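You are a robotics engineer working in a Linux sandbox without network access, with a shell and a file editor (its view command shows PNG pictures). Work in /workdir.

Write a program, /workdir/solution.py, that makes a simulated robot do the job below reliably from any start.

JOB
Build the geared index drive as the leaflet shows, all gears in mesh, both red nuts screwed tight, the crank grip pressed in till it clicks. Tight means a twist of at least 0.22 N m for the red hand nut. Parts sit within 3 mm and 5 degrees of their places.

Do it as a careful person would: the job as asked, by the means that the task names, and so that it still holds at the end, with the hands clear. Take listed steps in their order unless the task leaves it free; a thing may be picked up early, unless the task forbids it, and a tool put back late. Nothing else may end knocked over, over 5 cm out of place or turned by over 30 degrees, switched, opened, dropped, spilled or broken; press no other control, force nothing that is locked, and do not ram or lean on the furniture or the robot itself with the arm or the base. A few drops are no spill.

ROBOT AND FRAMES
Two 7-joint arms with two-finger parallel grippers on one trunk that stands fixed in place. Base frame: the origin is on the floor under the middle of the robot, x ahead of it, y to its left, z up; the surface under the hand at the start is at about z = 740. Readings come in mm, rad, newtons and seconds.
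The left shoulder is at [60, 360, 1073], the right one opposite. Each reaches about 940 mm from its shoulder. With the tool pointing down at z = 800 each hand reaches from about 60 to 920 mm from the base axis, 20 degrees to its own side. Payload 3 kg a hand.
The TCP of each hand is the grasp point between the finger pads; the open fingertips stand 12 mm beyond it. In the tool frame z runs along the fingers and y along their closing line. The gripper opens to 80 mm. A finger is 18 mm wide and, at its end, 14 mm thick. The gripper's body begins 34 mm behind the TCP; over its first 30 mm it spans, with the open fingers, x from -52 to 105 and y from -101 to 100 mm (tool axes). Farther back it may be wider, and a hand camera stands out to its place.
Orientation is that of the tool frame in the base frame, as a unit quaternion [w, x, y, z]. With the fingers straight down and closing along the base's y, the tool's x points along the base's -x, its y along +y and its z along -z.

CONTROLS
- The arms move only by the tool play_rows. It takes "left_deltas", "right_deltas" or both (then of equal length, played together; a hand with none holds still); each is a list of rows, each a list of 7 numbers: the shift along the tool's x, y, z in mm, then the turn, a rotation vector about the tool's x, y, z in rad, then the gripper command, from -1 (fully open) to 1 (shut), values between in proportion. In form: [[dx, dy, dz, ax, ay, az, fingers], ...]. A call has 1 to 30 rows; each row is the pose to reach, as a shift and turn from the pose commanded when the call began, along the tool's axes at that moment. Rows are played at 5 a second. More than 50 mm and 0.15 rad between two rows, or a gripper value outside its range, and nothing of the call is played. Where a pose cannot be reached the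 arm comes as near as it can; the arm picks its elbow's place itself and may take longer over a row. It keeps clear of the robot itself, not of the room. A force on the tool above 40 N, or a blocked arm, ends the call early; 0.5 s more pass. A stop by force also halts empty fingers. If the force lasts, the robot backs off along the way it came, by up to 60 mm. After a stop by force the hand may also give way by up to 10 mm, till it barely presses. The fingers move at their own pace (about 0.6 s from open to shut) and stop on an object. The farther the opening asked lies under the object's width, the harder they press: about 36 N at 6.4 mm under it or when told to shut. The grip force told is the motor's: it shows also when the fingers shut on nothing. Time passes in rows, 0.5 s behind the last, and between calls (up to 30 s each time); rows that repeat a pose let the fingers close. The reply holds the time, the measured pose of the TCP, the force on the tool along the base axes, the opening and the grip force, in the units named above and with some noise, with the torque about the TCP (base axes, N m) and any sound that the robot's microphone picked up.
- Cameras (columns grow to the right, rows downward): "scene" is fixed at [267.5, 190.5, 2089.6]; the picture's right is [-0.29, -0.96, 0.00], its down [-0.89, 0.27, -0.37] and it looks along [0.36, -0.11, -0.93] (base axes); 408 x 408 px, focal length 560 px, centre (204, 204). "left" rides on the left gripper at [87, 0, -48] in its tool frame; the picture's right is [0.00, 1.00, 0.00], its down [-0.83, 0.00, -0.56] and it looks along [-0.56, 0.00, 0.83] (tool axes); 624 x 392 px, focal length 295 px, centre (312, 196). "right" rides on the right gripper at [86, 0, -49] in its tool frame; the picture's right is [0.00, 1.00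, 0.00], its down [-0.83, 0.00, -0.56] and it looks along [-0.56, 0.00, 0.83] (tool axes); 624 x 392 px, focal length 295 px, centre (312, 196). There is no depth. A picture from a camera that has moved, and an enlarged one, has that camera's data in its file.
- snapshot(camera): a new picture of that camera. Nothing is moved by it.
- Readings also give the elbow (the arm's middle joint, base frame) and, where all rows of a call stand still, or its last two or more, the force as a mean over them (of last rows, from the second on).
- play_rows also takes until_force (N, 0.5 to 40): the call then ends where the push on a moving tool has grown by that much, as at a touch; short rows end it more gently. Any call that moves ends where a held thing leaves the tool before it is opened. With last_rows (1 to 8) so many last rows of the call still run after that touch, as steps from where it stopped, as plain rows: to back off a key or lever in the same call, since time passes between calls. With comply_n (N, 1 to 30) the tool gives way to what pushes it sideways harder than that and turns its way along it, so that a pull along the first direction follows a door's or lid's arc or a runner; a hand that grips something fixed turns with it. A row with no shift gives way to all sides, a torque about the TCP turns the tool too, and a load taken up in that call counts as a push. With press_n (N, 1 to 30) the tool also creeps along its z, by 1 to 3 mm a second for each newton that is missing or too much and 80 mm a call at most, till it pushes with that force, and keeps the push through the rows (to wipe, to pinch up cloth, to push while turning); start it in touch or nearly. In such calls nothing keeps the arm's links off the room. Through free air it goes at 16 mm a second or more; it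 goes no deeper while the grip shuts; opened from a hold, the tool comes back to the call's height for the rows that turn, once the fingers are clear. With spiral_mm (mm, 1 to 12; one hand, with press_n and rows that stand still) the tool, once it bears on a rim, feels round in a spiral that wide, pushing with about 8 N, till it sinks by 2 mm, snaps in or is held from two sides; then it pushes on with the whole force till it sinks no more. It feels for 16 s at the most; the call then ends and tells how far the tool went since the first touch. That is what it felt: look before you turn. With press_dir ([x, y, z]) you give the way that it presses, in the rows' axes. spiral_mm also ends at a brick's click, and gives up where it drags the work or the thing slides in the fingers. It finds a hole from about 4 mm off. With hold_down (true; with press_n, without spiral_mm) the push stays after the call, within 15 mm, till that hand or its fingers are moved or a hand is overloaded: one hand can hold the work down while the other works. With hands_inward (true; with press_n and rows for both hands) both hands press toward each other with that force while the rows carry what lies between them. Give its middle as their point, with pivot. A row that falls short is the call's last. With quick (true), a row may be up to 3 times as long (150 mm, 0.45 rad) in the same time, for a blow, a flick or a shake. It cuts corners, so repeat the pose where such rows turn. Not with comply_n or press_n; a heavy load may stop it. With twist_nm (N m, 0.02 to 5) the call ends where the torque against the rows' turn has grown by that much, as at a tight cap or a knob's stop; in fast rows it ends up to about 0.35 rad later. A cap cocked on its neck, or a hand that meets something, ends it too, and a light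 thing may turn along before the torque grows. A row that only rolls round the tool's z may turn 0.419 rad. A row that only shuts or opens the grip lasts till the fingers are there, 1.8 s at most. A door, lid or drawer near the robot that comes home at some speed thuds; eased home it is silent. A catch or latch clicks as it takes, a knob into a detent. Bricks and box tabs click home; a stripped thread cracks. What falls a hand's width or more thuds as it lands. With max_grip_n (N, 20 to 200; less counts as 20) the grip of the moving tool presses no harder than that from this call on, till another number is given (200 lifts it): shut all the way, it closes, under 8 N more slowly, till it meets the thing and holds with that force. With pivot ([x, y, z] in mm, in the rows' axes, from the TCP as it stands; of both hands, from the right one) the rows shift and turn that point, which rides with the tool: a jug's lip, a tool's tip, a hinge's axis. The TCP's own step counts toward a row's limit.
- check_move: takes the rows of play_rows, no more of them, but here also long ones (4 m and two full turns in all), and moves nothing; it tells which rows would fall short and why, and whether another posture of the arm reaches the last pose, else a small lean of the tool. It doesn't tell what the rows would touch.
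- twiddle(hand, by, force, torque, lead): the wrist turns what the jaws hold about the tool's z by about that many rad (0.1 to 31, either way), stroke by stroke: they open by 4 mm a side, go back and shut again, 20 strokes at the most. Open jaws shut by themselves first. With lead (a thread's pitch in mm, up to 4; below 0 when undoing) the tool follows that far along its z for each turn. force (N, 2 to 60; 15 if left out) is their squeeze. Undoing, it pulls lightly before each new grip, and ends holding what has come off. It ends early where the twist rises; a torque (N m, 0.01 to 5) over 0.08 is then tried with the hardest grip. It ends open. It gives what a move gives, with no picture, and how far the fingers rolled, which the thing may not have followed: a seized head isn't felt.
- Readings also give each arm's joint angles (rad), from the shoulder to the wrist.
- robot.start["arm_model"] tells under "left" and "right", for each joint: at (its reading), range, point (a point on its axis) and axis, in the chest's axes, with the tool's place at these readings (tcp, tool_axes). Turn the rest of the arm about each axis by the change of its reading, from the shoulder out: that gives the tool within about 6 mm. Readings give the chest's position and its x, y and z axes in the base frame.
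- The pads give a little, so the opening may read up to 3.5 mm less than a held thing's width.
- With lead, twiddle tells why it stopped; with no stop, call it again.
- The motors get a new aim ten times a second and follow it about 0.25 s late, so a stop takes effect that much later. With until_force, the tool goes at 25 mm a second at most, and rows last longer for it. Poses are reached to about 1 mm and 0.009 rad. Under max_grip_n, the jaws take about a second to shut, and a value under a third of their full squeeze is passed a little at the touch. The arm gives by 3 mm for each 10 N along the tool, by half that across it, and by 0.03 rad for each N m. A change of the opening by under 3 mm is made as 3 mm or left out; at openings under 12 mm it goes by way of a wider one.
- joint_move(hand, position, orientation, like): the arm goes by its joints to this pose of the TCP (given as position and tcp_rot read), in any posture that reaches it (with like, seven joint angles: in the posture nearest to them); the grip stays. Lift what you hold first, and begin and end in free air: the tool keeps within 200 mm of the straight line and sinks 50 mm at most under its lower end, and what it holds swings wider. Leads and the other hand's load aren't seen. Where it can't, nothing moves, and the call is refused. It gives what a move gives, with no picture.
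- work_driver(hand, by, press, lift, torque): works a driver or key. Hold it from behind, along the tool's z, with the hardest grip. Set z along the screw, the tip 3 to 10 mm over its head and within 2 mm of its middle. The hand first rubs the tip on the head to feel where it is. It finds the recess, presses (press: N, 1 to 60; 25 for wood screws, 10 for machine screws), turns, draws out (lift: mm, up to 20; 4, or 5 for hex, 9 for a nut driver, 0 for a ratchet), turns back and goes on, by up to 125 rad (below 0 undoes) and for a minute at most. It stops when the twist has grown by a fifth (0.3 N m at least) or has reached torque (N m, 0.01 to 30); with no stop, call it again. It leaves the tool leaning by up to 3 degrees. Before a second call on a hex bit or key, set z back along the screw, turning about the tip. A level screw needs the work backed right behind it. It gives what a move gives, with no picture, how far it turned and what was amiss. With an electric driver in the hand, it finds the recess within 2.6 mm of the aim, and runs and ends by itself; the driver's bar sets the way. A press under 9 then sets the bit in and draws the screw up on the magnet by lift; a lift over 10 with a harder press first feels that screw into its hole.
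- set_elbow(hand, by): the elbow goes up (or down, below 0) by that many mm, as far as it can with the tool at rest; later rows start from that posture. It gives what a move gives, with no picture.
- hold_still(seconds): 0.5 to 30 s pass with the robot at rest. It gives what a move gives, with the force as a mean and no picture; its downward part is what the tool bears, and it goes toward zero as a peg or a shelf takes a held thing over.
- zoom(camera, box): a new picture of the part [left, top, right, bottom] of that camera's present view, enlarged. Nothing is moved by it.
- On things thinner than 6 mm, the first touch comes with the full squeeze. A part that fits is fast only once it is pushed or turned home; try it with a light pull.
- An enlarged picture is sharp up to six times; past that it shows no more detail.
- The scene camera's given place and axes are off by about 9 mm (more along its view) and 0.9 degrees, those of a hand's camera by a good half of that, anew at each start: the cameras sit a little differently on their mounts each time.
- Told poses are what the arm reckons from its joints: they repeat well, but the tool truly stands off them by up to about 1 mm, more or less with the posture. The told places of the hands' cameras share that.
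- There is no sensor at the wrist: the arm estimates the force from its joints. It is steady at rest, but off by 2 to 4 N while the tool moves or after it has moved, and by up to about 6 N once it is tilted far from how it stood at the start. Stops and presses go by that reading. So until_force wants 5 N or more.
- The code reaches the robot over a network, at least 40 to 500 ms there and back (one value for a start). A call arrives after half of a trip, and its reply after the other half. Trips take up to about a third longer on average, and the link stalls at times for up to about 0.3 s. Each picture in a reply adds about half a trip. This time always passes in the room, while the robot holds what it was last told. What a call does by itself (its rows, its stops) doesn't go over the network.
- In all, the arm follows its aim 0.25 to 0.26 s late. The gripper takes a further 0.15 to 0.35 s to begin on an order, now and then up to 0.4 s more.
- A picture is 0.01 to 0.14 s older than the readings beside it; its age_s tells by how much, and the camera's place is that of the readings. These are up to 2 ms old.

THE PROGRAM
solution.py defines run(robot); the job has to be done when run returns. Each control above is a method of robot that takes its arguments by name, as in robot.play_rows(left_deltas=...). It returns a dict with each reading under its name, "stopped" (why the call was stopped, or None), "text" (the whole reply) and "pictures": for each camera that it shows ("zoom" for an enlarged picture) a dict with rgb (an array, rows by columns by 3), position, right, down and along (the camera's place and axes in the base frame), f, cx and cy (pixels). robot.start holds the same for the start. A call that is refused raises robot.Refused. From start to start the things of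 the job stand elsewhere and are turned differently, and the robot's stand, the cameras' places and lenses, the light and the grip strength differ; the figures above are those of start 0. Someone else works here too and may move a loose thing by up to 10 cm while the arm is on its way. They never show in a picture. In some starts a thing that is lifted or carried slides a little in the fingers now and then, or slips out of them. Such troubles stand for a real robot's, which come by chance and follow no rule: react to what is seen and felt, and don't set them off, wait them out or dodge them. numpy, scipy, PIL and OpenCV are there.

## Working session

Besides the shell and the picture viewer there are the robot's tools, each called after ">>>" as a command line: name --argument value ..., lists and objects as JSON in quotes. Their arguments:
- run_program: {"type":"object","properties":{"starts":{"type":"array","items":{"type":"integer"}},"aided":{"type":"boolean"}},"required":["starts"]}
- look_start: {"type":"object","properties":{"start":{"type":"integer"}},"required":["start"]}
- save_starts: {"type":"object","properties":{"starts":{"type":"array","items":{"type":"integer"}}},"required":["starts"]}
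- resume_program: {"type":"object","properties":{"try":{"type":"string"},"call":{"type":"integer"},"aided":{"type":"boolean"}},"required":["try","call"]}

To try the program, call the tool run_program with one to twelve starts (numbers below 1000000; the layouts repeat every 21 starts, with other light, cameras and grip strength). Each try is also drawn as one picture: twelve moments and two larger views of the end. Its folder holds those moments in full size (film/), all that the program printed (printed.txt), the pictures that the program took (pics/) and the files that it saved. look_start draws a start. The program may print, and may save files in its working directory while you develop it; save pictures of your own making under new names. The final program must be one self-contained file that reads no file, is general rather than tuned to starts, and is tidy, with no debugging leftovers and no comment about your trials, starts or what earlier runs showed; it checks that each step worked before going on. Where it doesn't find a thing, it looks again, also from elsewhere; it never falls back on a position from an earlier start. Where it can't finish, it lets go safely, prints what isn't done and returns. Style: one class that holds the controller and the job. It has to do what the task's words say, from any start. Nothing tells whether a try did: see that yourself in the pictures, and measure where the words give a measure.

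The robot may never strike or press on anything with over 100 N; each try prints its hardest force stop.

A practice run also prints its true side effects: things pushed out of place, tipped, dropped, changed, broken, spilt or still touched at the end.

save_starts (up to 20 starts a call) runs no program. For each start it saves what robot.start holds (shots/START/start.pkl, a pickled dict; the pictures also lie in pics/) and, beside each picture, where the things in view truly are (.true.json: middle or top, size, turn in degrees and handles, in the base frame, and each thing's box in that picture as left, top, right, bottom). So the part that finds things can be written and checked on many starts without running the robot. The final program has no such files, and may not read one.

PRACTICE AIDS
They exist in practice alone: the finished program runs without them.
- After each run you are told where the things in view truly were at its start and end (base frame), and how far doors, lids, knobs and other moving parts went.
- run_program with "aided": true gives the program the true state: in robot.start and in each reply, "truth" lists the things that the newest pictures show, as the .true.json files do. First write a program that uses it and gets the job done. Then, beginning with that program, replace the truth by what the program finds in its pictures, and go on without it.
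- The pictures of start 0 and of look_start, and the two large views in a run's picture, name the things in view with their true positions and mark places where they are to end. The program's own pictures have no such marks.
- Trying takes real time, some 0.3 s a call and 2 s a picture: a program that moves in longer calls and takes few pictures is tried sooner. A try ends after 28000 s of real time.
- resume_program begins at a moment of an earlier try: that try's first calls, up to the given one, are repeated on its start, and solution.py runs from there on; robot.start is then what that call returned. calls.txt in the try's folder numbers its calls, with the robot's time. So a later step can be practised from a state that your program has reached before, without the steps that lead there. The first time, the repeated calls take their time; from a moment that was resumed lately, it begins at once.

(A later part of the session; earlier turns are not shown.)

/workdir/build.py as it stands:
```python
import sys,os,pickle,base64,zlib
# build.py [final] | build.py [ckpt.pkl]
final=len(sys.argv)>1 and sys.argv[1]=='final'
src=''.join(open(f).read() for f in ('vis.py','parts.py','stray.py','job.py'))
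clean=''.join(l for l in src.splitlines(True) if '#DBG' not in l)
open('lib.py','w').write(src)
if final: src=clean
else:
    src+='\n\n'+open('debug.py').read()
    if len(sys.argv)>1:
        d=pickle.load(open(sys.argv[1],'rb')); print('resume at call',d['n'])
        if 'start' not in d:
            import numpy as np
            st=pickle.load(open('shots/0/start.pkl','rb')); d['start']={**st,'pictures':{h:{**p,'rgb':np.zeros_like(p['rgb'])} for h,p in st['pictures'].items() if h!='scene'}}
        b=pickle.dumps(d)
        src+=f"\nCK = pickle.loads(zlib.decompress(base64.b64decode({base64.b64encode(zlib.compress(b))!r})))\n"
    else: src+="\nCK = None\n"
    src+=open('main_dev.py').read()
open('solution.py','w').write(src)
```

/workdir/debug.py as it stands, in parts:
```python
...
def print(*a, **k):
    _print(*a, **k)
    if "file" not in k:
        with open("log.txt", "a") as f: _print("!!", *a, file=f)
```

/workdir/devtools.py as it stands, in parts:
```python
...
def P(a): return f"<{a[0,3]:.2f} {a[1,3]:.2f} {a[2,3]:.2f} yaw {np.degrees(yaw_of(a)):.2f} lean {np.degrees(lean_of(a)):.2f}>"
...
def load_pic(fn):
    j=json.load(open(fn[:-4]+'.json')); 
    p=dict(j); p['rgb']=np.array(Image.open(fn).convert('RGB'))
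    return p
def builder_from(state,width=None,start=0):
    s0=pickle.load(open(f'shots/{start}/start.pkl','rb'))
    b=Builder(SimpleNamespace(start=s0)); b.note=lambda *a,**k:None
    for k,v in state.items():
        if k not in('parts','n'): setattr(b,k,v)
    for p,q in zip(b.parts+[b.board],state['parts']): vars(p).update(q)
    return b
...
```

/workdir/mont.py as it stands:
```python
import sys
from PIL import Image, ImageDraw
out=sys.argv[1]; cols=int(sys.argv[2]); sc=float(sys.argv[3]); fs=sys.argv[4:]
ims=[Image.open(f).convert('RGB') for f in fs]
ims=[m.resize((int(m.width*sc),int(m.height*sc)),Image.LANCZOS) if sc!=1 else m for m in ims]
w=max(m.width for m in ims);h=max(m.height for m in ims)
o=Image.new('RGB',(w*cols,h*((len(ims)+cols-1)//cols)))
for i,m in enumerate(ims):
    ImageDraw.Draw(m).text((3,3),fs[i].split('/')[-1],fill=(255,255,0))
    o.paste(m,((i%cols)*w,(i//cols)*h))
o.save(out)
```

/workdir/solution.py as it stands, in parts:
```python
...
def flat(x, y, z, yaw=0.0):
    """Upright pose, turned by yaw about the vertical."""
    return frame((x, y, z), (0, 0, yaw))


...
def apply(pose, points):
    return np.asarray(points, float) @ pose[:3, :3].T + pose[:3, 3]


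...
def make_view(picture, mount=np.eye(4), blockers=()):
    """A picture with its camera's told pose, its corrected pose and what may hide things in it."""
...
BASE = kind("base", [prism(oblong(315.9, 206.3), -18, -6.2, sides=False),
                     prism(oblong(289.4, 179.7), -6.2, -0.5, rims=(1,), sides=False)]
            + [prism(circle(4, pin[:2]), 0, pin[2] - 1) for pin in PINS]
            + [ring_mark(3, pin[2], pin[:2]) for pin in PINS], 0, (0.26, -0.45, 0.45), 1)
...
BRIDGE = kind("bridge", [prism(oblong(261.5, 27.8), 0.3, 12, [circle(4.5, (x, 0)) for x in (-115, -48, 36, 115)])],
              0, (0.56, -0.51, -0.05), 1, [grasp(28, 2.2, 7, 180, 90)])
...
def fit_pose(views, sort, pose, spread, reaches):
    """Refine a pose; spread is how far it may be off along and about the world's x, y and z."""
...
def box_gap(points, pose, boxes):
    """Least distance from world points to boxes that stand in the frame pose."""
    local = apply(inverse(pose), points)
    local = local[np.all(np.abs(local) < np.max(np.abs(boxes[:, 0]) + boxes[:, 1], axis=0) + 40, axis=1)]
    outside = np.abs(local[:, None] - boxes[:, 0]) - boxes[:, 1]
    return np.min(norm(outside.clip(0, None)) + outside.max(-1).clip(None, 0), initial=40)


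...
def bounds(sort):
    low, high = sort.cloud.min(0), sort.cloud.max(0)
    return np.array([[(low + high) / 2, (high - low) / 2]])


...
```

```bash
cd /workdir && ls runs/035_start14 | grep -v '^o[0-9]' | tr '\n' ' '; grep -n -E "slide|dragged|bridge" runs/035_start14/log.txt | cut -c1-220; cat t37.py; echo; for r in runs/0*/log.txt; do n=$(grep -c " slide " $r); [ $n -gt 0 ] && echo $r $n; done
```

```text
calls.txt film film.png log.txt pics printed.txt solution.py tr0282.pkl trace.txt truth.txt 30:[78 125s]  spot bridge [((0.97), ([874.,  96., 739.])), ((0.74), ([874., 109., 739.])), ((0.73), ([874., 108., 739.])), ((0.68), ([874.,  29., 739.])), ((0.53), ([874., 175., 739.])), ((0.52), ([874.,  29., 739.]))]
from devtools import *
import sys,time
for s in sys.argv[1:]:
    d=pickle.load(open(f'runs/017_start{s}/ck00.pkl','rb')); d.pop('start'); b=builder_from(d); out=[]; t=time.time()
    for p in b.parts:
        plan=b.direct_plan(p,p.pose)
        if plan: out.append(f'{p.sort.name[:7]}:D{plan[1].tilt}')
        elif p.sort is BRIDGE:
            loose = [q for q in b.loose(p) if q.sort is not GRIP and b.ferry_plan(q, q.pose)]
            t1=time.time(); plan=b.slide_plan(p,b.obstacles(p,*loose))
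            if plan:
                hand,hold,poses=plan
                out.append(f'\n   slide {hand} from {p.pose[:2,3].round()} y{np.degrees(yaw_of(p.pose)):.0f} to {poses[-1][:2,3].round()} y{np.degrees(yaw_of(poses[-1])):.0f} spot {hold[0,3]:.0f} lean {180-np.degrees(lean_of(hold)):.0f} wrist {min(b.wrist_room(hand,q@hold) for q in poses):.0f} {time.time()-t1:.0f}s\n  ')
            else: out.append('\n  NOSLIDE\n')
        else:
            f=b.ferry_plan(p,p.pose); out.append(f'{p.sort.name[:7]}:F{f[1].tilt}' if f else f'{p.sort.name}:NONE{p.pose[:2,3].round()}')
        p.pose=inverse(b.base)@b.seats(p)[0]; p.fitted=True
    print(s,f'{time.time()-t:.0f}s',*out,flush=True)

runs/007_start0/log.txt 3
runs/008_start0/log.txt 2
runs/017_start21/log.txt 2
runs/017_start22/log.txt 4
runs/017_start23/log.txt 1
runs/017_start24/log.txt 2
runs/017_start25/log.txt 2
runs/017_start26/log.txt 2
runs/017_start27/log.txt 3
runs/017_start28/log.txt 1
runs/017_start29/log.txt 1
runs/017_start30/log.txt 3
runs/019_start22/log.txt 2
runs/019_start24/log.txt 2
runs/019_start26/log.txt 2
runs/019_start27/log.txt 2
runs/020_start63/log.txt 10
runs/020_start64/log.txt 2
runs/020_start66/log.txt 2
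runs/020_start68/log.txt 2
runs/020_start70/log.txt 1
runs/020_start71/log.txt 1
runs/020_start73/log.txt 2
runs/026_start105/log.txt 3
runs/026_start106/log.txt 2
runs/026_start107/log.txt 1
runs/026_start108/log.txt 7
runs/026_start109/log.txt 2
runs/026_start110/log.txt 1
runs/026_start111/log.txt 2
runs/026_start112/log.txt 3
runs/026_start113/log.txt 1
runs/026_start114/log.txt 2
runs/029_start126/log.txt 2
runs/029_start127/log.txt 2
runs/029_start128/log.txt 1
runs/029_start129/log.txt 2
runs/029_start130/log.txt 2
runs/029_start131/log.txt 2
runs/029_start132/log.txt 2
runs/029_start133/log.txt 1
runs/029_start134/log.txt 2
runs/029_start135/log.txt 2
runs/029_start136/log.txt 2
```

```bash
cd /workdir && for r in runs/020_start63 runs/026_start108 runs/026_start105 runs/026_start112 runs/029_*; do echo == $r; grep -E " slide |dragged|relocate bridge|direct bridge|tumbled bridge|ferry" $r/log.txt | sed -n '/slide/,/direct bridge/p' | cut -c1-170 | head -40; done; ls runs/026_start108 | grep -v '^o[0-9]' | tr '\n' ' '; ls runs/029_start136 | grep -v '^o[0-9]' | tr '\n' ' '
```

```text
== runs/020_start63
!! Trouble: no way to slide the bridge within reach
!! Trouble: no way to slide the bridge within reach
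!! Trouble: no way to slide the bridge within reach
!! Trouble: no way to slide the bridge within reach
!! Trouble: no way to slide the bridge within reach
!! Trouble: no way to slide the bridge within reach
!! Trouble: no way to slide the bridge within reach
!! Trouble: no way to slide the bridge within reach
!! Trouble: no way to slide the bridge within reach
!! Trouble: no way to slide the bridge within reach
== runs/026_start108
[362 599s]  slide left <866.1 185.1 766.5 yaw 8.2 lean 160.0> to <836.4 282.6 740.1 yaw -71.8 lean 0.0>
[362 599s]  ferry crank arm 4.19 4.19 left 0 <831.2 419.6 754.3 yaw -104.4 lean 180.0>
[381 636s]  slide left <866.1 185.1 766.5 yaw 8.2 lean 160.0> to <836.4 282.6 740.1 yaw -71.8 lean 0.0>
[385 645s] o045 relocate bridge 0.81 <875.5 83.2 740.6 yaw -82.1 lean 0.0>
[388 654s]  dragged <810.1 381.4 766.8 yaw 18.0 lean 159.7> [2.0, -2.4, 9.0]
[391 658s] o046 relocate bridge 0.20 <843.6 270.7 740.5 yaw -72.9 lean 0.0>
[400 674s] o047 tumbled bridge 0.91 <850.1 263.6 739.4 yaw -72.9 lean 1.3> spot [849.47 263.29 746.46]
[400 674s]  slide left <856.0 265.4 766.1 yaw 17.1 lean 168.0> to <839.9 303.5 740.5 yaw -72.9 lean 0.0>
[404 713s] o048 relocate bridge 0.85 <849.6 263.4 740.6 yaw -73.0 lean 0.0>
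[407 723s]  dragged <847.4 303.8 765.9 yaw 17.2 lean 167.8> [1.4, -6.6, 9.1]
[410 726s] o049 relocate bridge 0.26 <840.8 296.4 740.4 yaw -72.7 lean 0.0>
[419 743s] o050 tumbled bridge 0.88 <846.6 277.7 739.9 yaw -72.6 lean 0.6> spot [847.18 277.51 746.46]
[419 743s]  slide left <852.6 279.6 766.1 yaw 17.4 lean 168.0> to <836.6 297.7 740.5 yaw -72.6 lean 0.0>
[423 782s] o051 relocate bridge 0.87 <846.8 277.8 740.5 yaw -72.7 lean 0.0>
[426 792s]  dragged <844.0 297.6 765.8 yaw 17.2 lean 167.6> [2.1, -7.1, 10.3]
[429 796s] o052 relocate bridge 0.30 <844.6 282.8 740.6 yaw -72.7 lean 0.0>
[438 812s] o053 tumbled bridge 0.91 <845.8 280.0 739.3 yaw -72.6 lean 1.2> spot [845.21 279.68 746.46]
[438 812s]  slide left <851.7 281.8 766.1 yaw 17.4 lean 168.0> to <835.7 300.0 740.5 yaw -72.6 lean 0.0>
[442 851s] o054 relocate bridge 0.88 <845.6 280.2 740.4 yaw -72.7 lean 0.0>
[445 861s]  dragged <842.9 299.9 765.9 yaw 17.4 lean 167.7> [3.3, -6.3, 9.4]
[448 864s] o055 relocate bridge 0.27 <838.5 301.2 740.6 yaw -72.7 lean 0.0>
[457 881s] o056 tumbled bridge 0.88 <844.9 282.3 739.5 yaw -72.6 lean 1.0> spot [844.3  281.96 746.46]
[457 881s]  slide left <850.8 284.1 766.1 yaw 17.4 lean 168.0> to <834.8 302.3 740.5 yaw -72.6 lean 0.0>
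[461 919s] o057 relocate bridge 0.88 <844.7 282.4 740.5 yaw -72.7 lean 0.0>
[464 929s]  dragged <842.5 302.0 766.1 yaw 17.3 lean 167.6> [2.2, -5.9, 9.1]
[467 933s] o058 relocate bridge 0.25 <837.7 289.2 740.5 yaw -72.7 lean 0.0>
[476 949s] o059 tumbled bridge 0.90 <844.2 282.9 739.5 yaw -72.6 lean 1.0> spot [843.87 282.77 746.46]
[476 949s]  slide left <850.2 284.7 766.1 yaw 17.4 lean 168.0> to <834.1 302.9 740.5 yaw -72.6 lean 0.0>
[480 988s] o060 relocate bridge 0.87 <844.0 283.0 740.3 yaw -72.7 lean 0.0>
[483 998s]  dragged <842.3 303.2 765.9 yaw 17.4 lean 167.6> [1.4, -5.9, 10.2]
[486 1001s] o061 relocate bridge 0.40 <841.4 291.2 740.5 yaw -72.7 lean 0.0>
[495 1018s] o062 tumbled bridge 0.92 <844.0 282.9 739.8 yaw -72.7 lean 1.0> spot [843.75 282.7  746.46]
[495 1018s]  direct bridge 20.45 left 0 <843.9 282.9 754.7 yaw 107.3 lean 180.0>
== runs/026_start105
[359 597s]  slide left <865.0 125.1 766.9 yaw -1.4 lean 156.0> to <839.1 322.3 740.3 yaw -81.4 lean 0.0>
[359 597s]  ferry crank arm 8.48 8.48 left 12 <845.7 400.4 756.1 yaw -177.7 lean 168.0>
[377 632s]  slide left <865.0 125.1 766.9 yaw -1.4 lean 156.0> to <839.1 322.3 740.3 yaw -81.4 lean 0.0>
[381 641s] o045 relocate bridge 0.83 <859.4 22.9 739.9 yaw -91.4 lean 0.0>
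[384 651s]  dragged <828.3 422.8 766.5 yaw 8.1 lean 155.1> [0.8, -0.8, 7.9]
[387 654s] o046 relocate bridge 0.23 <842.8 308.8 740.6 yaw -81.7 lean 0.0>
[396 672s] o047 tumbled bridge 0.90 <849.5 310.2 740.0 yaw -78.8 lean 1.4> spot [849.28 310.21 746.48]
[396 672s]  slide left <855.6 311.4 766.1 yaw 11.2 lean 168.0> to <839.4 310.1 740.5 yaw -78.8 lean 0.0>
[400 709s] o048 relocate bridge 0.94 <849.1 309.9 740.2 yaw -78.8 lean 0.0>
[403 719s]  dragged <847.6 310.8 765.6 yaw 11.2 lean 167.8> [1.0, 1.2, 11.6]
[406 723s] o049 relocate bridge 0.36 <843.7 308.9 740.2 yaw -78.9 lean 0.0>
[415 740s] o050 tumbled bridge 0.91 <848.7 309.9 740.1 yaw -78.8 lean 1.4> spot [848.32 310.3  746.48]
[415 740s]  direct bridge 12.26 left 0 <848.6 309.8 754.7 yaw 101.2 lean 180.0>
== runs/026_start112
[340 536s]  slide left <889.5 115.1 767.2 yaw -9.0 lean 148.0> to <838.9 296.0 740.3 yaw -79.0 lean 0.0>
[343 543s] o041 relocate bridge 0.77 <879.0 57.2 740.0 yaw -98.8 lean 0.0>
[346 553s]  dragged <830.3 352.5 767.0 yaw 10.9 lean 147.2> [0.6, -5.3, 11.6]
[349 556s] o042 relocate bridge 0.11 <840.2 294.2 740.3 yaw -78.9 lean 0.0>
[358 573s] o043 tumbled bridge 0.91 <848.4 275.5 740.5 yaw -81.8 lean 0.5> spot [848.46 275.64 746.27]
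[358 573s]  slide left <854.5 276.4 765.9 yaw 8.2 lean 168.0> to <838.3 295.5 740.3 yaw -76.8 lean 0.0>
[358 573s]  ferry crank arm 4.21 4.21 left 0 <775.0 411.3 754.5 yaw -103.9 lean 180.0>
[376 635s]  slide left <854.5 276.4 765.9 yaw 8.2 lean 168.0> to <838.3 295.5 740.3 yaw -76.8 lean 0.0>
[380 643s] o046 relocate bridge 0.98 <848.4 275.3 740.5 yaw -81.9 lean 0.0>
[383 653s]  dragged <847.3 295.0 765.8 yaw 13.1 lean 167.3> [4.5, -3.4, 8.9]
[386 656s] o047 relocate bridge 0.23 <843.5 278.4 740.4 yaw -77.7 lean 0.0>
[395 673s] o048 tumbled bridge 0.90 <845.4 278.9 740.5 yaw -81.4 lean 0.5> spot [845.41 279.03 746.27]
[395 673s]  direct bridge 11.73 left 0 <845.3 278.9 754.5 yaw 98.6 lean 180.0>
== runs/029_start126
[363 639s]  slide left <864.9 124.7 766.6 yaw -1.5 lean 156.0> to <838.8 321.9 740.0 yaw -81.5 lean 0.0>
[363 639s]  ferry crank arm 8.18 8.18 left 12 <846.0 399.6 755.8 yaw -177.7 lean 168.0>
[381 676s]  slide left <864.9 124.7 766.6 yaw -1.5 lean 156.0> to <838.8 321.9 740.0 yaw -81.5 lean 0.0>
[385 686s] o045 relocate bridge 0.89 <859.1 22.8 739.9 yaw -91.5 lean 0.0>
[388 696s]  dragged <830.3 423.1 766.7 yaw 8.1 lean 155.6> [2.3, -3.9, 8.9]
[391 700s] o046 relocate bridge 0.81 <841.8 315.2 739.9 yaw -82.1 lean 0.0>
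[391 700s]  direct bridge 8.13 left 0 <841.8 315.2 754.1 yaw 97.9 lean 180.0>
== runs/029_start127
[376 702s]  slide left <868.9 115.8 766.5 yaw -1.6 lean 156.0> to <834.7 285.9 739.9 yaw -71.6 lean 0.0>
[376 702s]  ferry crank arm 3.29 3.29 left 0 <761.2 429.3 754.1 yaw 107.1 lean 180.0>
[398 742s]  slide left <868.9 115.8 766.5 yaw -1.6 lean 156.0> to <834.7 285.9 739.9 yaw -71.6 lean 0.0>
[402 784s] o048 relocate bridge 0.90 <864.3 86.1 739.5 yaw -91.7 lean 0.0>
[405 794s]  dragged <831.5 313.1 766.6 yaw 18.0 lean 155.3> [2.0, -3.1, 8.4]
[408 798s] o049 relocate bridge 0.89 <834.4 282.8 739.5 yaw -73.7 lean 0.0>
[408 798s]  direct bridge 6.57 left 0 <834.4 282.8 753.7 yaw 106.3 lean 180.0>
== runs/029_start128
[341 554s]  slide left <873.9 143.8 766.7 yaw 2.9 lean 156.0> to <835.7 300.8 740.1 yaw -77.1 lean 0.0>
[344 561s] o041 relocate bridge 0.80 <875.3 40.9 740.1 yaw -87.1 lean 0.0>
[347 571s]  dragged <818.9 400.4 766.8 yaw 12.8 lean 155.3> [1.4, -5.5, 9.7]
[350 574s] o042 relocate bridge 0.82 <837.5 299.2 740.3 yaw -77.2 lean 0.0>
[350 574s]  direct bridge 6.78 left 0 <837.5 299.2 754.5 yaw 102.8 lean 180.0>
== runs/029_start129
[361 698s]  slide left <870.4 142.1 766.8 yaw 8.3 lean 156.0> to <835.8 282.3 740.2 yaw -71.7 lean 0.0>
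[361 698s]  ferry crank arm 3.44 3.44 left 0 <831.1 420.4 754.4 yaw -104.4 lean 180.0>
[380 741s]  slide left <870.4 142.1 766.8 yaw 8.3 lean 156.0> to <835.8 282.3 740.2 yaw -71.7 lean 0.0>
[384 750s] o045 relocate bridge 0.88 <875.6 82.2 740.0 yaw -81.8 lean 0.0>
[387 761s]  dragged <823.1 337.8 766.9 yaw 17.8 lean 155.5> [2.6, -3.6, 9.2]
[390 765s] o046 relocate bridge 0.39 <838.2 276.5 740.1 yaw -72.3 lean 0.0>
[399 784s] o047 tumbled bridge 0.92 <837.1 275.8 739.8 yaw -73.6 lean 1.2> spot [836.69 275.63 746.08]
[399 784s]  direct bridge 7.13 left 0 <837.0 275.8 754.3 yaw 106.4 lean 180.0>
== runs/029_start130
[339 625s]  slide left <874.9 107.7 766.7 yaw -6.1 lean 152.0> to <833.6 303.4 739.9 yaw -76.1 lean 0.0>
[339 625s]  ferry crank arm 3.18 3.18 left 0 <813.1 425.6 754.1 yaw -103.8 lean 180.0>
[358 667s]  slide left <874.9 107.7 766.7 yaw -6.1 lean 152.0> to <833.6 303.4 739.9 yaw -76.1 lean 0.0>
[362 678s] o043 relocate bridge 0.84 <863.6 24.1 739.9 yaw -96.0 lean 0.0>
[365 689s]  dragged <816.7 385.6 766.7 yaw 13.6 lean 151.4> [1.6, -5.0, 9.2]
[368 692s] o044 relocate bridge 0.89 <834.5 300.1 740.0 yaw -76.4 lean 0.0>
[368 692s]  direct bridge 5.33 left 0 <834.5 300.1 754.2 yaw 103.6 lean 180.0>
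== runs/029_start131
[362 644s]  slide left <870.3 121.0 766.9 yaw 0.3 lean 156.0> to <837.3 276.0 740.3 yaw -69.7 lean 0.0>
[362 644s]  ferry crank arm 4.49 4.49 left 0 <769.9 411.9 754.5 yaw -167.9 lean 180.0>
[380 680s]  slide left <870.3 121.0 766.9 yaw 0.3 lean 156.0> to <837.3 276.0 740.3 yaw -69.7 lean 0.0>
[384 690s] o046 relocate bridge 0.87 <867.5 36.1 740.5 yaw -89.6 lean 0.0>
[387 701s]  dragged <814.2 354.4 766.6 yaw 19.9 lean 155.7> [2.2, -3.0, 11.0]
[390 704s] o047 relocate bridge 0.84 <840.3 265.6 740.2 yaw -71.5 lean 0.0>
[390 704s]  direct bridge 9.68 left 0 <840.3 265.6 754.4 yaw 108.5 lean 180.0>
== runs/029_start132
[387 723s]  slide left <892.6 242.7 766.6 yaw 4.8 lean 156.0> to <836.4 297.7 740.0 yaw -75.2 lean 0.0>
[387 723s]  ferry crank arm 3.10 3.10 left 0 <825.5 405.3 754.2 yaw -115.4 lean 180.0>
[406 764s]  slide left <892.6 242.7 766.6 yaw 4.8 lean 156.0> to <836.4 297.7 740.0 yaw -75.2 lean 0.0>
[410 772s] o048 relocate bridge 0.88 <896.1 157.1 739.7 yaw -85.1 lean 0.0>
[413 781s]  dragged <819.8 378.5 766.3 yaw 14.9 lean 156.0> [0.7, -2.0, 8.5]
[416 785s] o049 relocate bridge 0.85 <840.6 290.2 739.9 yaw -75.8 lean 0.0>
[416 785s]  direct bridge 8.46 left 0 <840.6 290.2 754.1 yaw 104.2 lean 180.0>
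== runs/029_start133
[342 648s]  slide left <890.6 115.0 766.7 yaw -8.8 lean 148.0> to <840.1 315.9 739.8 yaw -78.8 lean 0.0>
[345 656s] o041 relocate bridge 0.89 <879.2 56.8 739.3 yaw -98.7 lean 0.0>
[348 667s]  dragged <831.1 373.4 766.7 yaw 11.0 lean 147.7> [-0.4, -2.9, 9.7]
[351 671s] o042 relocate bridge 0.21 <842.1 300.9 739.9 yaw -79.7 lean 0.0>
[360 690s] o043 tumbled bridge 0.80 <839.2 300.0 738.6 yaw -83.2 lean 2.1> spot [838.65 299.75 745.81]
[360 690s]  direct bridge 7.33 left 0 <839.0 300.0 754.0 yaw 96.8 lean 180.0>
== runs/029_start134
[386 664s]  slide left <909.8 181.5 767.5 yaw -23.0 lean 148.0> to <834.2 300.0 740.6 yaw -78.0 lean 0.0>
[389 671s] o047 relocate bridge 0.71 <893.9 80.1 740.0 yaw -98.2 lean 0.0>
[392 681s]  dragged <817.2 399.6 766.9 yaw -3.1 lean 147.2> [0.3, -5.7, 11.0]
[395 684s] o048 relocate bridge 0.83 <835.6 299.5 740.3 yaw -78.2 lean 0.0>
[395 684s]  direct bridge 6.20 left 0 <835.6 299.5 754.5 yaw 101.8 lean 180.0>
[454 811s]  slide left <888.1 231.9 767.1 yaw 11.1 lean 156.0> to <834.9 311.3 740.5 yaw -78.9 lean 0.0>
[458 849s] o055 relocate bridge 0.91 <884.9 231.8 740.7 yaw -78.9 lean 0.0>
[461 856s]  dragged <839.6 310.1 766.8 yaw 10.8 lean 155.5> [2.9, -4.6, 8.1]
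[464 859s] o056 relocate bridge 0.95 <835.2 310.4 740.8 yaw -78.8 lean 0.0>
[464 859s]  direct bridge 5.11 left 0 <835.2 310.4 755.0 yaw 101.2 lean 180.0>
== runs/029_start135
[361 592s]  slide left <863.5 127.8 765.8 yaw 7.3 lean 156.0> to <834.0 277.6 739.2 yaw -72.7 lean 0.0>
[361 592s]  ferry crank arm 2.26 2.26 left 0 <784.2 355.1 753.4 yaw -113.8 lean 180.0>
[380 629s]  slide left <863.5 127.8 765.8 yaw 7.3 lean 156.0> to <834.0 277.6 739.2 yaw -72.7 lean 0.0>
[384 638s] o045 relocate bridge 0.90 <863.8 96.4 738.9 yaw -82.6 lean 0.0>
[387 646s]  dragged <829.5 304.3 765.4 yaw 16.9 lean 156.0> [2.6, -3.9, 9.9]
[390 650s] o046 relocate bridge 0.86 <831.9 277.6 739.1 yaw -73.1 lean 0.0>
[390 650s]  direct bridge 4.56 left 0 <831.9 277.6 753.3 yaw 106.9 lean 180.0>
== runs/029_start136
[363 574s]  slide left <858.7 123.8 766.8 yaw 4.7 lean 156.0> to <832.3 278.8 740.2 yaw -65.3 lean 0.0>
[363 574s]  ferry crank arm 3.77 3.77 left 0 <806.6 411.4 754.4 yaw 179.6 lean 180.0>
[381 608s]  slide left <858.7 123.8 766.8 yaw 4.7 lean 156.0> to <832.3 278.8 740.2 yaw -65.3 lean 0.0>
[385 616s] o046 relocate bridge 0.94 <863.0 38.9 740.1 yaw -85.2 lean 0.0>
[388 626s]  dragged <801.4 356.5 766.3 yaw 24.5 lean 155.2> [1.6, -3.7, 9.4]
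[391 630s] o047 relocate bridge 0.36 <835.9 269.6 740.1 yaw -65.6 lean 0.0>
[400 646s] o048 tumbled bridge 0.90 <833.7 268.7 740.1 yaw -67.0 lean 0.7> spot [833.71 268.92 746.  ]
[400 646s]  direct bridge 6.01 left 0 <833.6 268.7 754.2 yaw 113.0 lean 180.0>
calls.txt ck00.pkl ck01.pkl ck02.pkl ck03.pkl ck04.pkl ck05.pkl ck06.pkl ck07.pkl ck08.pkl ck09.pkl ck10.pkl film film.png log.txt pics printed.txt solution.py tr0529.pkl tr0553.pkl tr0604.pkl tr0609.pkl tr0614.pkl tr0640.pkl tr0793.pkl tr0816.pkl tr0865.pkl trace.txt truth.txt calls.txt ck00.pkl ck01.pkl ck02.pkl ck03.pkl ck04.pkl ck05.pkl ck06.pkl ck07.pkl ck08.pkl ck09.pkl ck10.pkl ck11.pkl ck12.pkl ck13.pkl ck14.pkl film film.png log.txt pics printed.txt solution.py tr0216.pkl trace.txt truth.txt 
```

```bash
cd /workdir && python build.py >/dev/null && cp final_v2.py solution.py && cat > t43.py <<'E'
from devtools import *
import time
d=pickle.load(open('runs/029_start136/ck09.pkl','rb')); d.pop('start'); b=builder_from(d)
print(P(b.base), [(p.sort.name,p.fitted) for p in b.parts])
R='runs/036_start4214/pics/'
vs=[make_view(load_pic(R+f)) for f in ('553_left.png','556_left.png','559_left.png')]
for v in vs: v.blockers=[]
base,share=fit_pose(vs,BASE,b.base,(5,5,5,.01,.01,.03),(8,5,3,1.5,1)); print('base',P(base),share)
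for yaw in (-71,109):
  for x in (840,850,860):
    br,share=fit_pose(vs,BRIDGE,flat(x,275,base[2,3]-18,np.radians(yaw)),(8,8,3,.01,.01,.05),(12,8,5,3,1.5,1)); print('bridge',P(br),share, box_gap(apply(base,BASE.cloud),br,bounds(BRIDGE)))
E
python t43.py; ls runs/036_start4214/film
```

```text
<730.67 71.02 758.00 yaw -90.03 lean 0.00> [('white spacer', True), ('white spacer', True), ('blue spacer', True), ('middle gear', True), ('crank gear', True), ('pinion', True), ('index gear', True), ('pillar', True), ('pillar', True), ('bridge', False), ('nut', False), ('nut', False), ('crank arm', False), ('crank grip', False)]
base <731.87 70.67 752.82 yaw -89.77 lean 0.36> 0.39933546132840686
bridge <837.20 274.42 730.75 yaw -71.34 lean 0.57> 0.36728245074629623 3.7990288738413707
bridge <848.22 274.49 734.69 yaw -71.47 lean 0.07> 0.19072339853950598 14.26283181541246
bridge <861.02 274.55 735.36 yaw -69.54 lean 0.05> 0.13101707764726878 27.612516882719184
bridge <837.19 274.47 730.71 yaw 108.66 lean 0.62> 0.3306268503515308 3.789100686345682
bridge <848.54 274.51 734.46 yaw 108.39 lean 0.10> 0.1730160880630267 14.472840907058291
bridge <858.61 275.81 737.82 yaw 109.33 lean 0.17> 0.1145284159804607 25.054505111348455
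00_0s.png
01_49s.png
02_111s.png
03_222s.png
04_355s.png
05_549s.png
06_837s.png
07_1088s.png
08_1351s.png
09_1698s.png
10_2288s.png
11_2842s.png
```

```bash
cd /workdir && cat runs/036_start4219/printed.txt; sed -n 1790,1986p solution.py; ls runs/036_start4219/pics | grep png | tr '\n' ' '
```

```text
The drive is built.
    def sight(self, hand, part, over):
        """From near the pose over, where the held part doesn't hide it, measure the place that it goes to."""
        marks, cloud, options = self.marks(part), self.obstacles(), []
        for back, side, up in product((0, 25, 50, 75), (0, 40, -40, 75, -75), (20, 45, 75)):
            tool = flat(*apply(flat(0, 0, 0, heading(over)), (back, side, up))) @ over
            if self.reaches(hand, tool, 15) and self.gap(hand, tool, cloud) > 10:
                camera = self.screened([self.camera_at(hand, tool)], BASE)[0]
                seen = in_sight(camera, np.vstack(marks), 15).mean()
                options.append((norm(np.array([back, side, up])) / 400 - seen * len(marks), tool))
        if not options:
            raise RuntimeError("no place to look from")
        self.travel(hand, min(options, key=lambda option: option[0])[1])
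        views = [self.look(hand, marks[0])] if part.sort.name in SQUARE_FITS else self.measure_base(hand, marks)
        if part.mate and self.measure_fitted(part.mate, views) < 0.45 and part.sort.name in SQUARE_FITS:
            part.mate.done = False
            raise RuntimeError(f"the {part.mate.sort.name} isn't seen in its place")

    def aim(self, hand, part):
        """Where the tool must be with the held part in its place, and how far short of that it must stop."""
        best = self.best_seat(part, hand, inverse(part.pose), self.opening(hand), self.obstacles())
        if best is None:
            raise RuntimeError(f"the {part.sort.name} can't be fitted as it is held")
        return best[1] @ inverse(part.pose), best[2]

    def height_over(self, hand, goal):
        return self.tool(hand)[2, 3] - goal[2, 3]

    def insert(self, hand, part):
        """Line the held part up over its place and lower it as far as it goes; returns the tool's pose at the seat."""
        entry = self.entry(part)
        clear = max(entry, 76 - part.level if part.sort.radius > 40 else 0)
        self.sight(hand, part, raised(self.aim(hand, part)[0], clear))
        self.travel(hand, raised(self.aim(hand, part)[0], clear + 17))
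        if not self.measure_hold(hand):
            raise RuntimeError(f"the {part.sort.name} doesn't show clearly in the fingers")
        (goal, short), width = self.aim(hand, part), self.opening(hand)
        self.move(hand, raised(goal, clear + 12), 15)
        self.close_in(hand, goal, (entry + 7, entry + 4.5, entry + 2.5))
        enough = {"nut": 9, "crank grip": 3}.get(part.sort.name, short + 4)
        for attempt in range(5):
            if attempt or not self.rise(hand, -6, 1, until_force=7):
                self.rise(hand, (short or -1) - self.height_over(hand, goal), 2.5, until_force=9)
            if self.height_over(hand, goal) > enough:
                turned_in_fingers = part.sort is INDEX_GEAR and abs(self.opening(hand) - width) > 0.4
                if turned_in_fingers or attempt == 4:
                    break
                self.ease_in(hand, part, goal, attempt)
            if self.height_over(hand, goal) < enough:
                return goal
        self.rise(hand, entry + 25 - self.height_over(hand, goal), 5)
        raise RuntimeError(f"the {part.sort.name} didn't go down")

    def stand_in_arm(self, hand, part):
        """A grip that is held aslant stands nowhere but in the arm's hole: leave it there, to be taken from above."""
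        self.insert(hand, part)
        self.bear(hand, [np.eye(4)] * 4, 6)
        self.let_go(hand, lift=50)
        self.lose(part)

    def ease_in(self, hand, part, goal, attempt):
        """Set the grip a little aside, turn a gear that stands on its mate's teeth, else feel round or wiggle."""
        height, axis = self.height_over(hand, goal), part.pose @ frame((-13 if part.sort is ARM else 0, 0, 0))
        on_top = part.sort.name in ("pinion", "crank arm") or height > max(6.4, self.entry(part) - 5)
        if part.sort is GRIP and (on_top or attempt == 2):
            aside = self.pose_of(part.mate)[:2, :2] @ ((1.3, 0), (0.3, 1.3), (0.3, -1.3), (-1.3, 0))[attempt]
            self.rise(hand, 13 - height, 2)
            self.move(hand, frame((*aside, 13)) @ goal, 2)
        elif part.sort.name in ("crank gear", "index gear") and height < 15:
            turn = flat(0, 0, 0, part.sort.pitch * (0.12, -0.12, 0.3, -0.3)[attempt])
            self.rise(hand, 15 - height, 2)
            self.move(hand, raised(goal @ axis @ turn @ inverse(axis), 15), 2)
        elif on_top and attempt % 2 == 0:
            self.bear(hand, [np.eye(4)] * 3, 8, spiral_mm=3)
        else:
            swing = min(0.09, (0.6 if part.sort is BRIDGE else 4) / part.sort.radius)
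            turns = swing * np.sin(np.linspace(0, 4 * np.pi, 21)[1:]) * np.linspace(0.4, 1.1, 20)
            self.bear(hand, [axis @ flat(0, 0, 0, a) @ inverse(axis) for a in turns], 6)

    def inspect(self, hand, part):
        """See that a part just let go of has come to rest in its place."""
        part.pose = flat(*part.pose[:2, 3], part.level, yaw_of(part.pose))
        for attempt in range(3):
            if attempt:
                self.view_of(hand, apply(self.pose_of(part), part.sort.middle), 200, (0, 0.3, -1.0)[attempt])
            share = self.measure_fitted(part, [self.look(hand, apply(self.pose_of(part), part.sort.cloud))], 2)
            seated = share > 0.45 and abs(part.pose[2, 3] - part.level) < 2.8
            part.pose[2, 3] = part.level
            if seated:
                return
        self.lose(part)
        raise RuntimeError(f"the {part.sort.name} isn't seated")

    def screw(self, part):
        """Take the nut squarely where it sits on its stud, and run it down till it takes the torque on the bridge."""
        way, seat = NUT.grasps[0], self.base @ flat(*part.pin[:2], part.level, yaw_of(part.pose))
        options = [(hand, seat @ hold_pose(way, angle)) for hand, angle in product(SIDE, way.angles)]
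        hand, goal = min(options, key=lambda o: (not self.reaches(*o), self.strain(*o, 9) + 5 * (o[0] != self.active)))
        height = part.pose[2, 3] - part.level
        self.take_turn(hand)
        self.jaw[hand] = way.width + 13.0
        self.travel(hand, raised(goal, height + 35))
        self.close_in(hand, goal, (height + 18, height + 8, height), until_force=9)
        for _ in range(8):
            reply = self.call("twiddle", hand=hand, by=31, force=15, torque=NUT_TORQUE, lead=THREAD_PITCH)
            height -= reply["fingers rolled"] / (2 * np.pi) * THREAD_PITCH
            why = reply["stopped"] or ""
            resists, lag = "torque asked" in why, self.height_over(hand, goal) - max(0, height)
            tight, gone = resists and height < 3, "nothing" in why or height < -8
            if tight or gone:
                break
            if resists:
                self.call("twiddle", hand=hand, by=-2, force=15, torque=2 * NUT_TORQUE, lead=-THREAD_PITCH)
                height += THREAD_PITCH / np.pi
            elif abs(lag) > 2.5:
                self.rise(hand, -lag, 2, until_force=7)
        part.pose = flat(*part.pin[:2], part.level + max(0, height), heading(self.tool(hand)) - yaw_of(self.base))
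        self.set_jaws(hand, 48)
        self.rise(hand, 35, 10)
        if not tight:
            self.lose(part)
            raise RuntimeError("the nut didn't get tight")

    def press(self, hand, part, goal):
        """Rock the grip in under a growing push till it clicks, since the arm tips and jams a straight push."""
        hinge = inverse(self.tool(hand)) @ self.pose_of(part.mate)
        goal = frame((*(self.tool(hand) - goal)[:2, 3], 0)) @ goal
        for force, rock in ((13, 4), (16, 5), (20, 6), (25, 6), (30, 7), (30, 7)):
            turns = np.radians(rock) * np.array([0, 0, 0.35, 0.7, 1, 1, 0.7, 0.35, 0, 0, -0.25, 0, 0])
            reply = self.bear(hand, [hinge @ frame(turn=(0, a, 0)) @ inverse(hinge) for a in turns], force)
            if reply.get("heard") and ("snap" in reply["heard"] or "click" in reply["heard"]):
                self.rise(hand, 0.3 * force, 2)
                self.move(hand, raised(goal, -1), 2)
                self.let_go(hand, True)
                return
            if self.height_over(hand, goal) < -9:
                break
        self.rise(hand, 45, 3)
        raise RuntimeError("the crank grip didn't click")

    def seat_arm(self, hand, arm):
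        """Press the crank arm level with the fingertips, and turn it to where the leaflet shows it."""
        pose, turn = self.pose_of(arm), wrap(CRANK_TURN - yaw_of(arm.pose))
        spot = min((pose @ tool_pose((-20, 0, ARM.height + FINGERTIP), yaw) for yaw in (0, np.pi)),
                   key=lambda tool: abs(self.roll(hand, tool)[0]))
        self.jaw[hand] = 0.0
        self.travel(hand, raised(spot, 55))
        self.move(hand, raised(spot, 9), 10)
        self.move(hand, raised(spot, -3), 2, until_force=8)
        if self.height_over(hand, spot) > 2:
            self.bear(hand, [np.eye(4)] * 6, 12)
        if abs(turn) > 0.035:
            axle = inverse(self.tool(hand)) @ pose @ flat(-13, 0, 0)
            turns = np.linspace(0, turn, 4 + int(abs(turn) / 0.06))
            self.bear(hand, [axle @ flat(0, 0, 0, a) @ inverse(axle) for a in turns], 8)
            arm.pose = arm.pose @ flat(-13, 0, 0, turn) @ flat(13, 0, 0)
        self.move(hand, frame(2 * self.pose_of(arm)[:3, 0]) @ self.tool(hand), 1)
        self.rise(hand, 6, 0.7)
        self.rise(hand, 50)

    def true_crank(self, hand, grip):
        """Pressing the grip in leaves the arm wedged aslant: seat it again till the grip is seen to stand upright."""
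        arm = grip.mate
        for most_lean, most_turn in ((3.5, 3), (3.5, 3), (3.9, 4), (4.2, 180), (4.6, 180)):
            self.seat_arm(hand, arm)
            self.view_of(hand, apply(self.seats(grip)[0], GRIP.middle), 200, yaw_of(self.pose_of(arm)) - np.pi / 2,
                         np.radians(-25))
            grip.pose = inverse(self.base) @ self.seats(grip)[0]
            self.measure_fitted(arm, [self.look(hand, apply(self.pose_of(arm), ARM.cloud))])
            grip.pose = inverse(self.base) @ self.seats(grip)[0]
            views = self.screened([self.look(hand, apply(self.pose_of(grip), GRIP.cloud))], grip)
            spread = 1.5, 1.5, 1, 0.06, 0.06, 0
            pose, share = fit_pose(views, GRIP, self.pose_of(grip), spread, (4, 3, 2, 1, 0.6, 0.5))
            lean, turn = np.degrees([lean_of(pose), abs(wrap(yaw_of(arm.pose) - CRANK_TURN))])
            if share > 0.6 and lean < most_lean and turn < most_turn:
                return
        raise RuntimeError("the crank doesn't stand upright")

    def fit(self, part):
        """One step of the leaflet, checked; first the step that it builds on, if that has come into doubt."""
        if part.mate and not part.mate.done:
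            self.empty_hands()
            self.fit(part.mate)
        self.fetch(part)
        if hand := part.hand:
            goal = self.insert(hand, part)
            if part.sort is GRIP:
                self.press(hand, part, goal)
            else:
                self.let_go(hand, True, max(35, self.entry(part) - self.height_over(hand, goal)))
        if part.sort is NUT:
            self.screw(part)
        if part.sort is GRIP:
            self.true_crank("left", part)
        else:
            self.inspect(self.active, part)
        part.done = True

000_left.png 000_right.png 000_scene.png 005_left.png 011_right.png 014_right.png 018_right.png 023_right.png 027_right.png 031_right.png 040_right.png 044_right.png 047_right.png 052_left.png 056_left.png 060_left.png 065_left.png 069_left.png 073_left.png 082_left.png 086_left.png 089_left.png 093_left.png 096_left.png 100_zoom.png 111_left.png 112_zoom.png 115_zoom.png 127_zoom.png 130_zoom.png 140_left.png 141_zoom.png 145_zoom.png 156_zoom.png 159_zoom.png 172_left.png 173_zoom.png 176_zoom.png 187_zoom.png 190_zoom.png 201_left.png 202_zoom.png 205_zoom.png 216_zoom.png 220_zoom.png 232_zoom.png 239_zoom.png 250_left.png 251_zoom.png 254_zoom.png 265_zoom.png 269_zoom.png 279_zoom.png 288_zoom.png 298_zoom.png 301_zoom.png 313_zoom.png 318_zoom.png 329_right.png 330_zoom.png 334_zoom.png 344_zoom.png 348_zoom.png 358_left.png 359_zoom.png 362_zoom.png 374_zoom.png 377_zoom.png 388_left.png 389_zoom.png 393_zoom.png 404_zoom.png 407_zoom.png 419_zoom.png 427_zoom.png 434_zoom.png 437_zoom.png 448_left.png 449_zoom.png 450_zoom.png 453_zoom.png 454_zoom.png 464_zoom.png 468_zoom.png 479_zoom.png 487_zoom.png 498_left.png 499_zoom.png 502_zoom.png 523_zoom.png 528_zoom.png 538_right.png 539_zoom.png 542_zoom.png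 563_zoom.png 567_zoom.png 578_zoom.png 581_zoom.png 592_zoom.png 595_zoom.png 605_zoom.png 608_zoom.png 630_left.png 631_zoom.png 632_zoom.png 642_left.png 643_zoom.png 644_zoom.png 
```

```bash
cd /workdir && cat chk.py; sed -n 1394,1445p solution.py
```

```text
import sys,glob,json,re,numpy as np
from PIL import Image
run=sys.argv[1]; hidden=sys.argv[2:]
for d in sorted(glob.glob(f'runs/{run}_start*')):
    L=[l.split() for l in open(d+'/calls.txt') if l[0].isdigit()]
    seq=''.join({'snapshot':'S','zoom':'Z','hold_still':'h','play_rows':'p','twiddle':'T'}.get(l[-1],'?') for l in L)
    m=re.search(r'((?:p{7,12}hSZZ)+)p*$',seq)
    print(d,'seating rounds',m.group(1).count('SZZ') if m else None,'twiddles',seq.count('T'))
tiles=[]
for s in hidden:
    fs=sorted(glob.glob(f'runs/{run}_start{s}/pics/*.json'),key=lambda f:int(re.search(r'/(\d+)_',f.split('pics')[1]).group(1)))
    ok=[]
    for f in fs:
        if 'scene' in f: continue
        d=json.load(open(f)); p=np.array([749.5,-49,830])-d['position']
        z=p@d['along']; u=d['cx']+d['f']*(p@d['right'])/z; v=d['cy']+d['f']*(p@d['down'])/z
        im=Image.open(f.replace('.json','.png'))
        if z>0 and 25<u<im.width-25 and 25<v<im.height-25: ok.append(f.replace('.json','.png'))
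    tiles+=ok[-1:]
open('/tmp/l.txt','w').write(' '.join(tiles)); print(tiles)
    def measure_hold(self, hand):
        """Measure how the part sits between the fingers; returns whether it showed."""
        part, sort = self.held(hand), self.held(hand).sort
        around = np.vstack([apply(self.tool(hand) @ frame((0, 0, z)) @ part.pose, sort.cloud) for z in (0, 4)])
        view = self.screened([self.look(hand, around)], part)[0]
        pose, share = fit_held(view, sort, view.tool @ part.pose)
        if share < 0.7:
            view = self.screened([self.look(hand, np.vstack([around + (9, 9, 0), around - 9]))], part)[0]
            was = view.tool @ part.pose
            fits = [fit_held(view, sort, guess, 0.05) for guess in [was] + slipped_poses(view, sort, part.pose)]
            pose, share = max([(pose, share + 0.03)] + fits,
                              key=lambda fit: fit[1] - min(0.1, unlikeness(sort, fit[0], was) / 40))
        turn = yaw_of(inverse(view.tool @ part.pose) @ pose)
        pose = pose @ flat(0, 0, 0, wrap(turn, sort.pitch) * (sort.folds > 0) - turn)
        if sort is INDEX_GEAR:
            pose = max((pose @ flat(0, 0, 0, teeth * sort.pitch) for teeth in (0, 1, -1)),
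                       key=lambda option: hub_evidence([view], sort, option))
        if share > 0.45:
            part.pose = inverse(view.tool) @ pose
        return share > 0.45

    def measure_base(self, hand, marks):
        """Measure the base anew with this hand, most finely at the marks (groups of world points)."""
        views = self.screened([self.look(hand)] + [self.look(hand, points) for points in marks], BASE)
        pose, share = fit_pose(views, BASE, self.base, (2, 2, 1, 0.001, 0.001, 0.005), (4, 2.5, 1.5, 1))
        if share < 0.5:
            raise RuntimeError("the base doesn't show clearly")
        pins = SimpleNamespace(solids=BASE.solids[2:], middle=BASE.middle)
        pose, _ = fit_pose(views, pins, pose, (0.7, 0.7, 0.4, 0.001, 0.001, 0.003), (1.5, 1, 0.6))
        middle = apply(inverse(self.base), np.vstack(marks).mean(0))
        self.base = flat(*apply(pose, middle), yaw_of(pose)) @ frame(-middle)
        return views

    def measure_fitted(self, part, views, sink=0.3):
        """Measure a part on the base; returns the share of its edges that showed."""
        sort, axle, fits = part.sort, self.base @ flat(*part.pin[:2], 0), []
        droop, tip = (DROOP, 0.015) if sort is ARM else (np.eye(4), 0)
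        period = 2 * np.pi / sort.folds if sort.folds and sort is not BRIDGE else 0
        for turn in sorted(wrap(np.arange(0, period, 0.1), period) if period else [0], key=abs):
            guess = axle @ flat(0, 0, 0, turn) @ inverse(axle) @ self.pose_of(part) @ droop
            pose, share = fit_any_turn(self.screened(views, part), sort, guess, (1.2, 1.2, sink, tip, tip, 0.05),
                                       (4, 3, 2, 1, 0.6))
            fits.append((share - 0.1 * (abs(turn) > 0.01), pose))
            if share > 0.7:
                break
        share, pose = max(fits, key=lambda fit: fit[0])
        if share > 0.45:
            pose = inverse(self.base) @ pose @ inverse(droop)
            part.pose = flat(*pose[:3, 3], yaw_of(pose))
        return share

    # ------------------------------------------------------------ planning
```

```bash
cd /workdir && P=runs/036_start4219/pics && python mont.py /tmp/m2.png 3 0.8 $P/318_zoom.png $P/329_right.png $P/348_zoom.png $P/358_left.png $P/388_left.png $P/448_left.png $P/498_left.png $P/538_right.png $P/578_zoom.png $P/595_zoom.png $P/630_left.png $P/642_left.png
```

```text
(no output)
```

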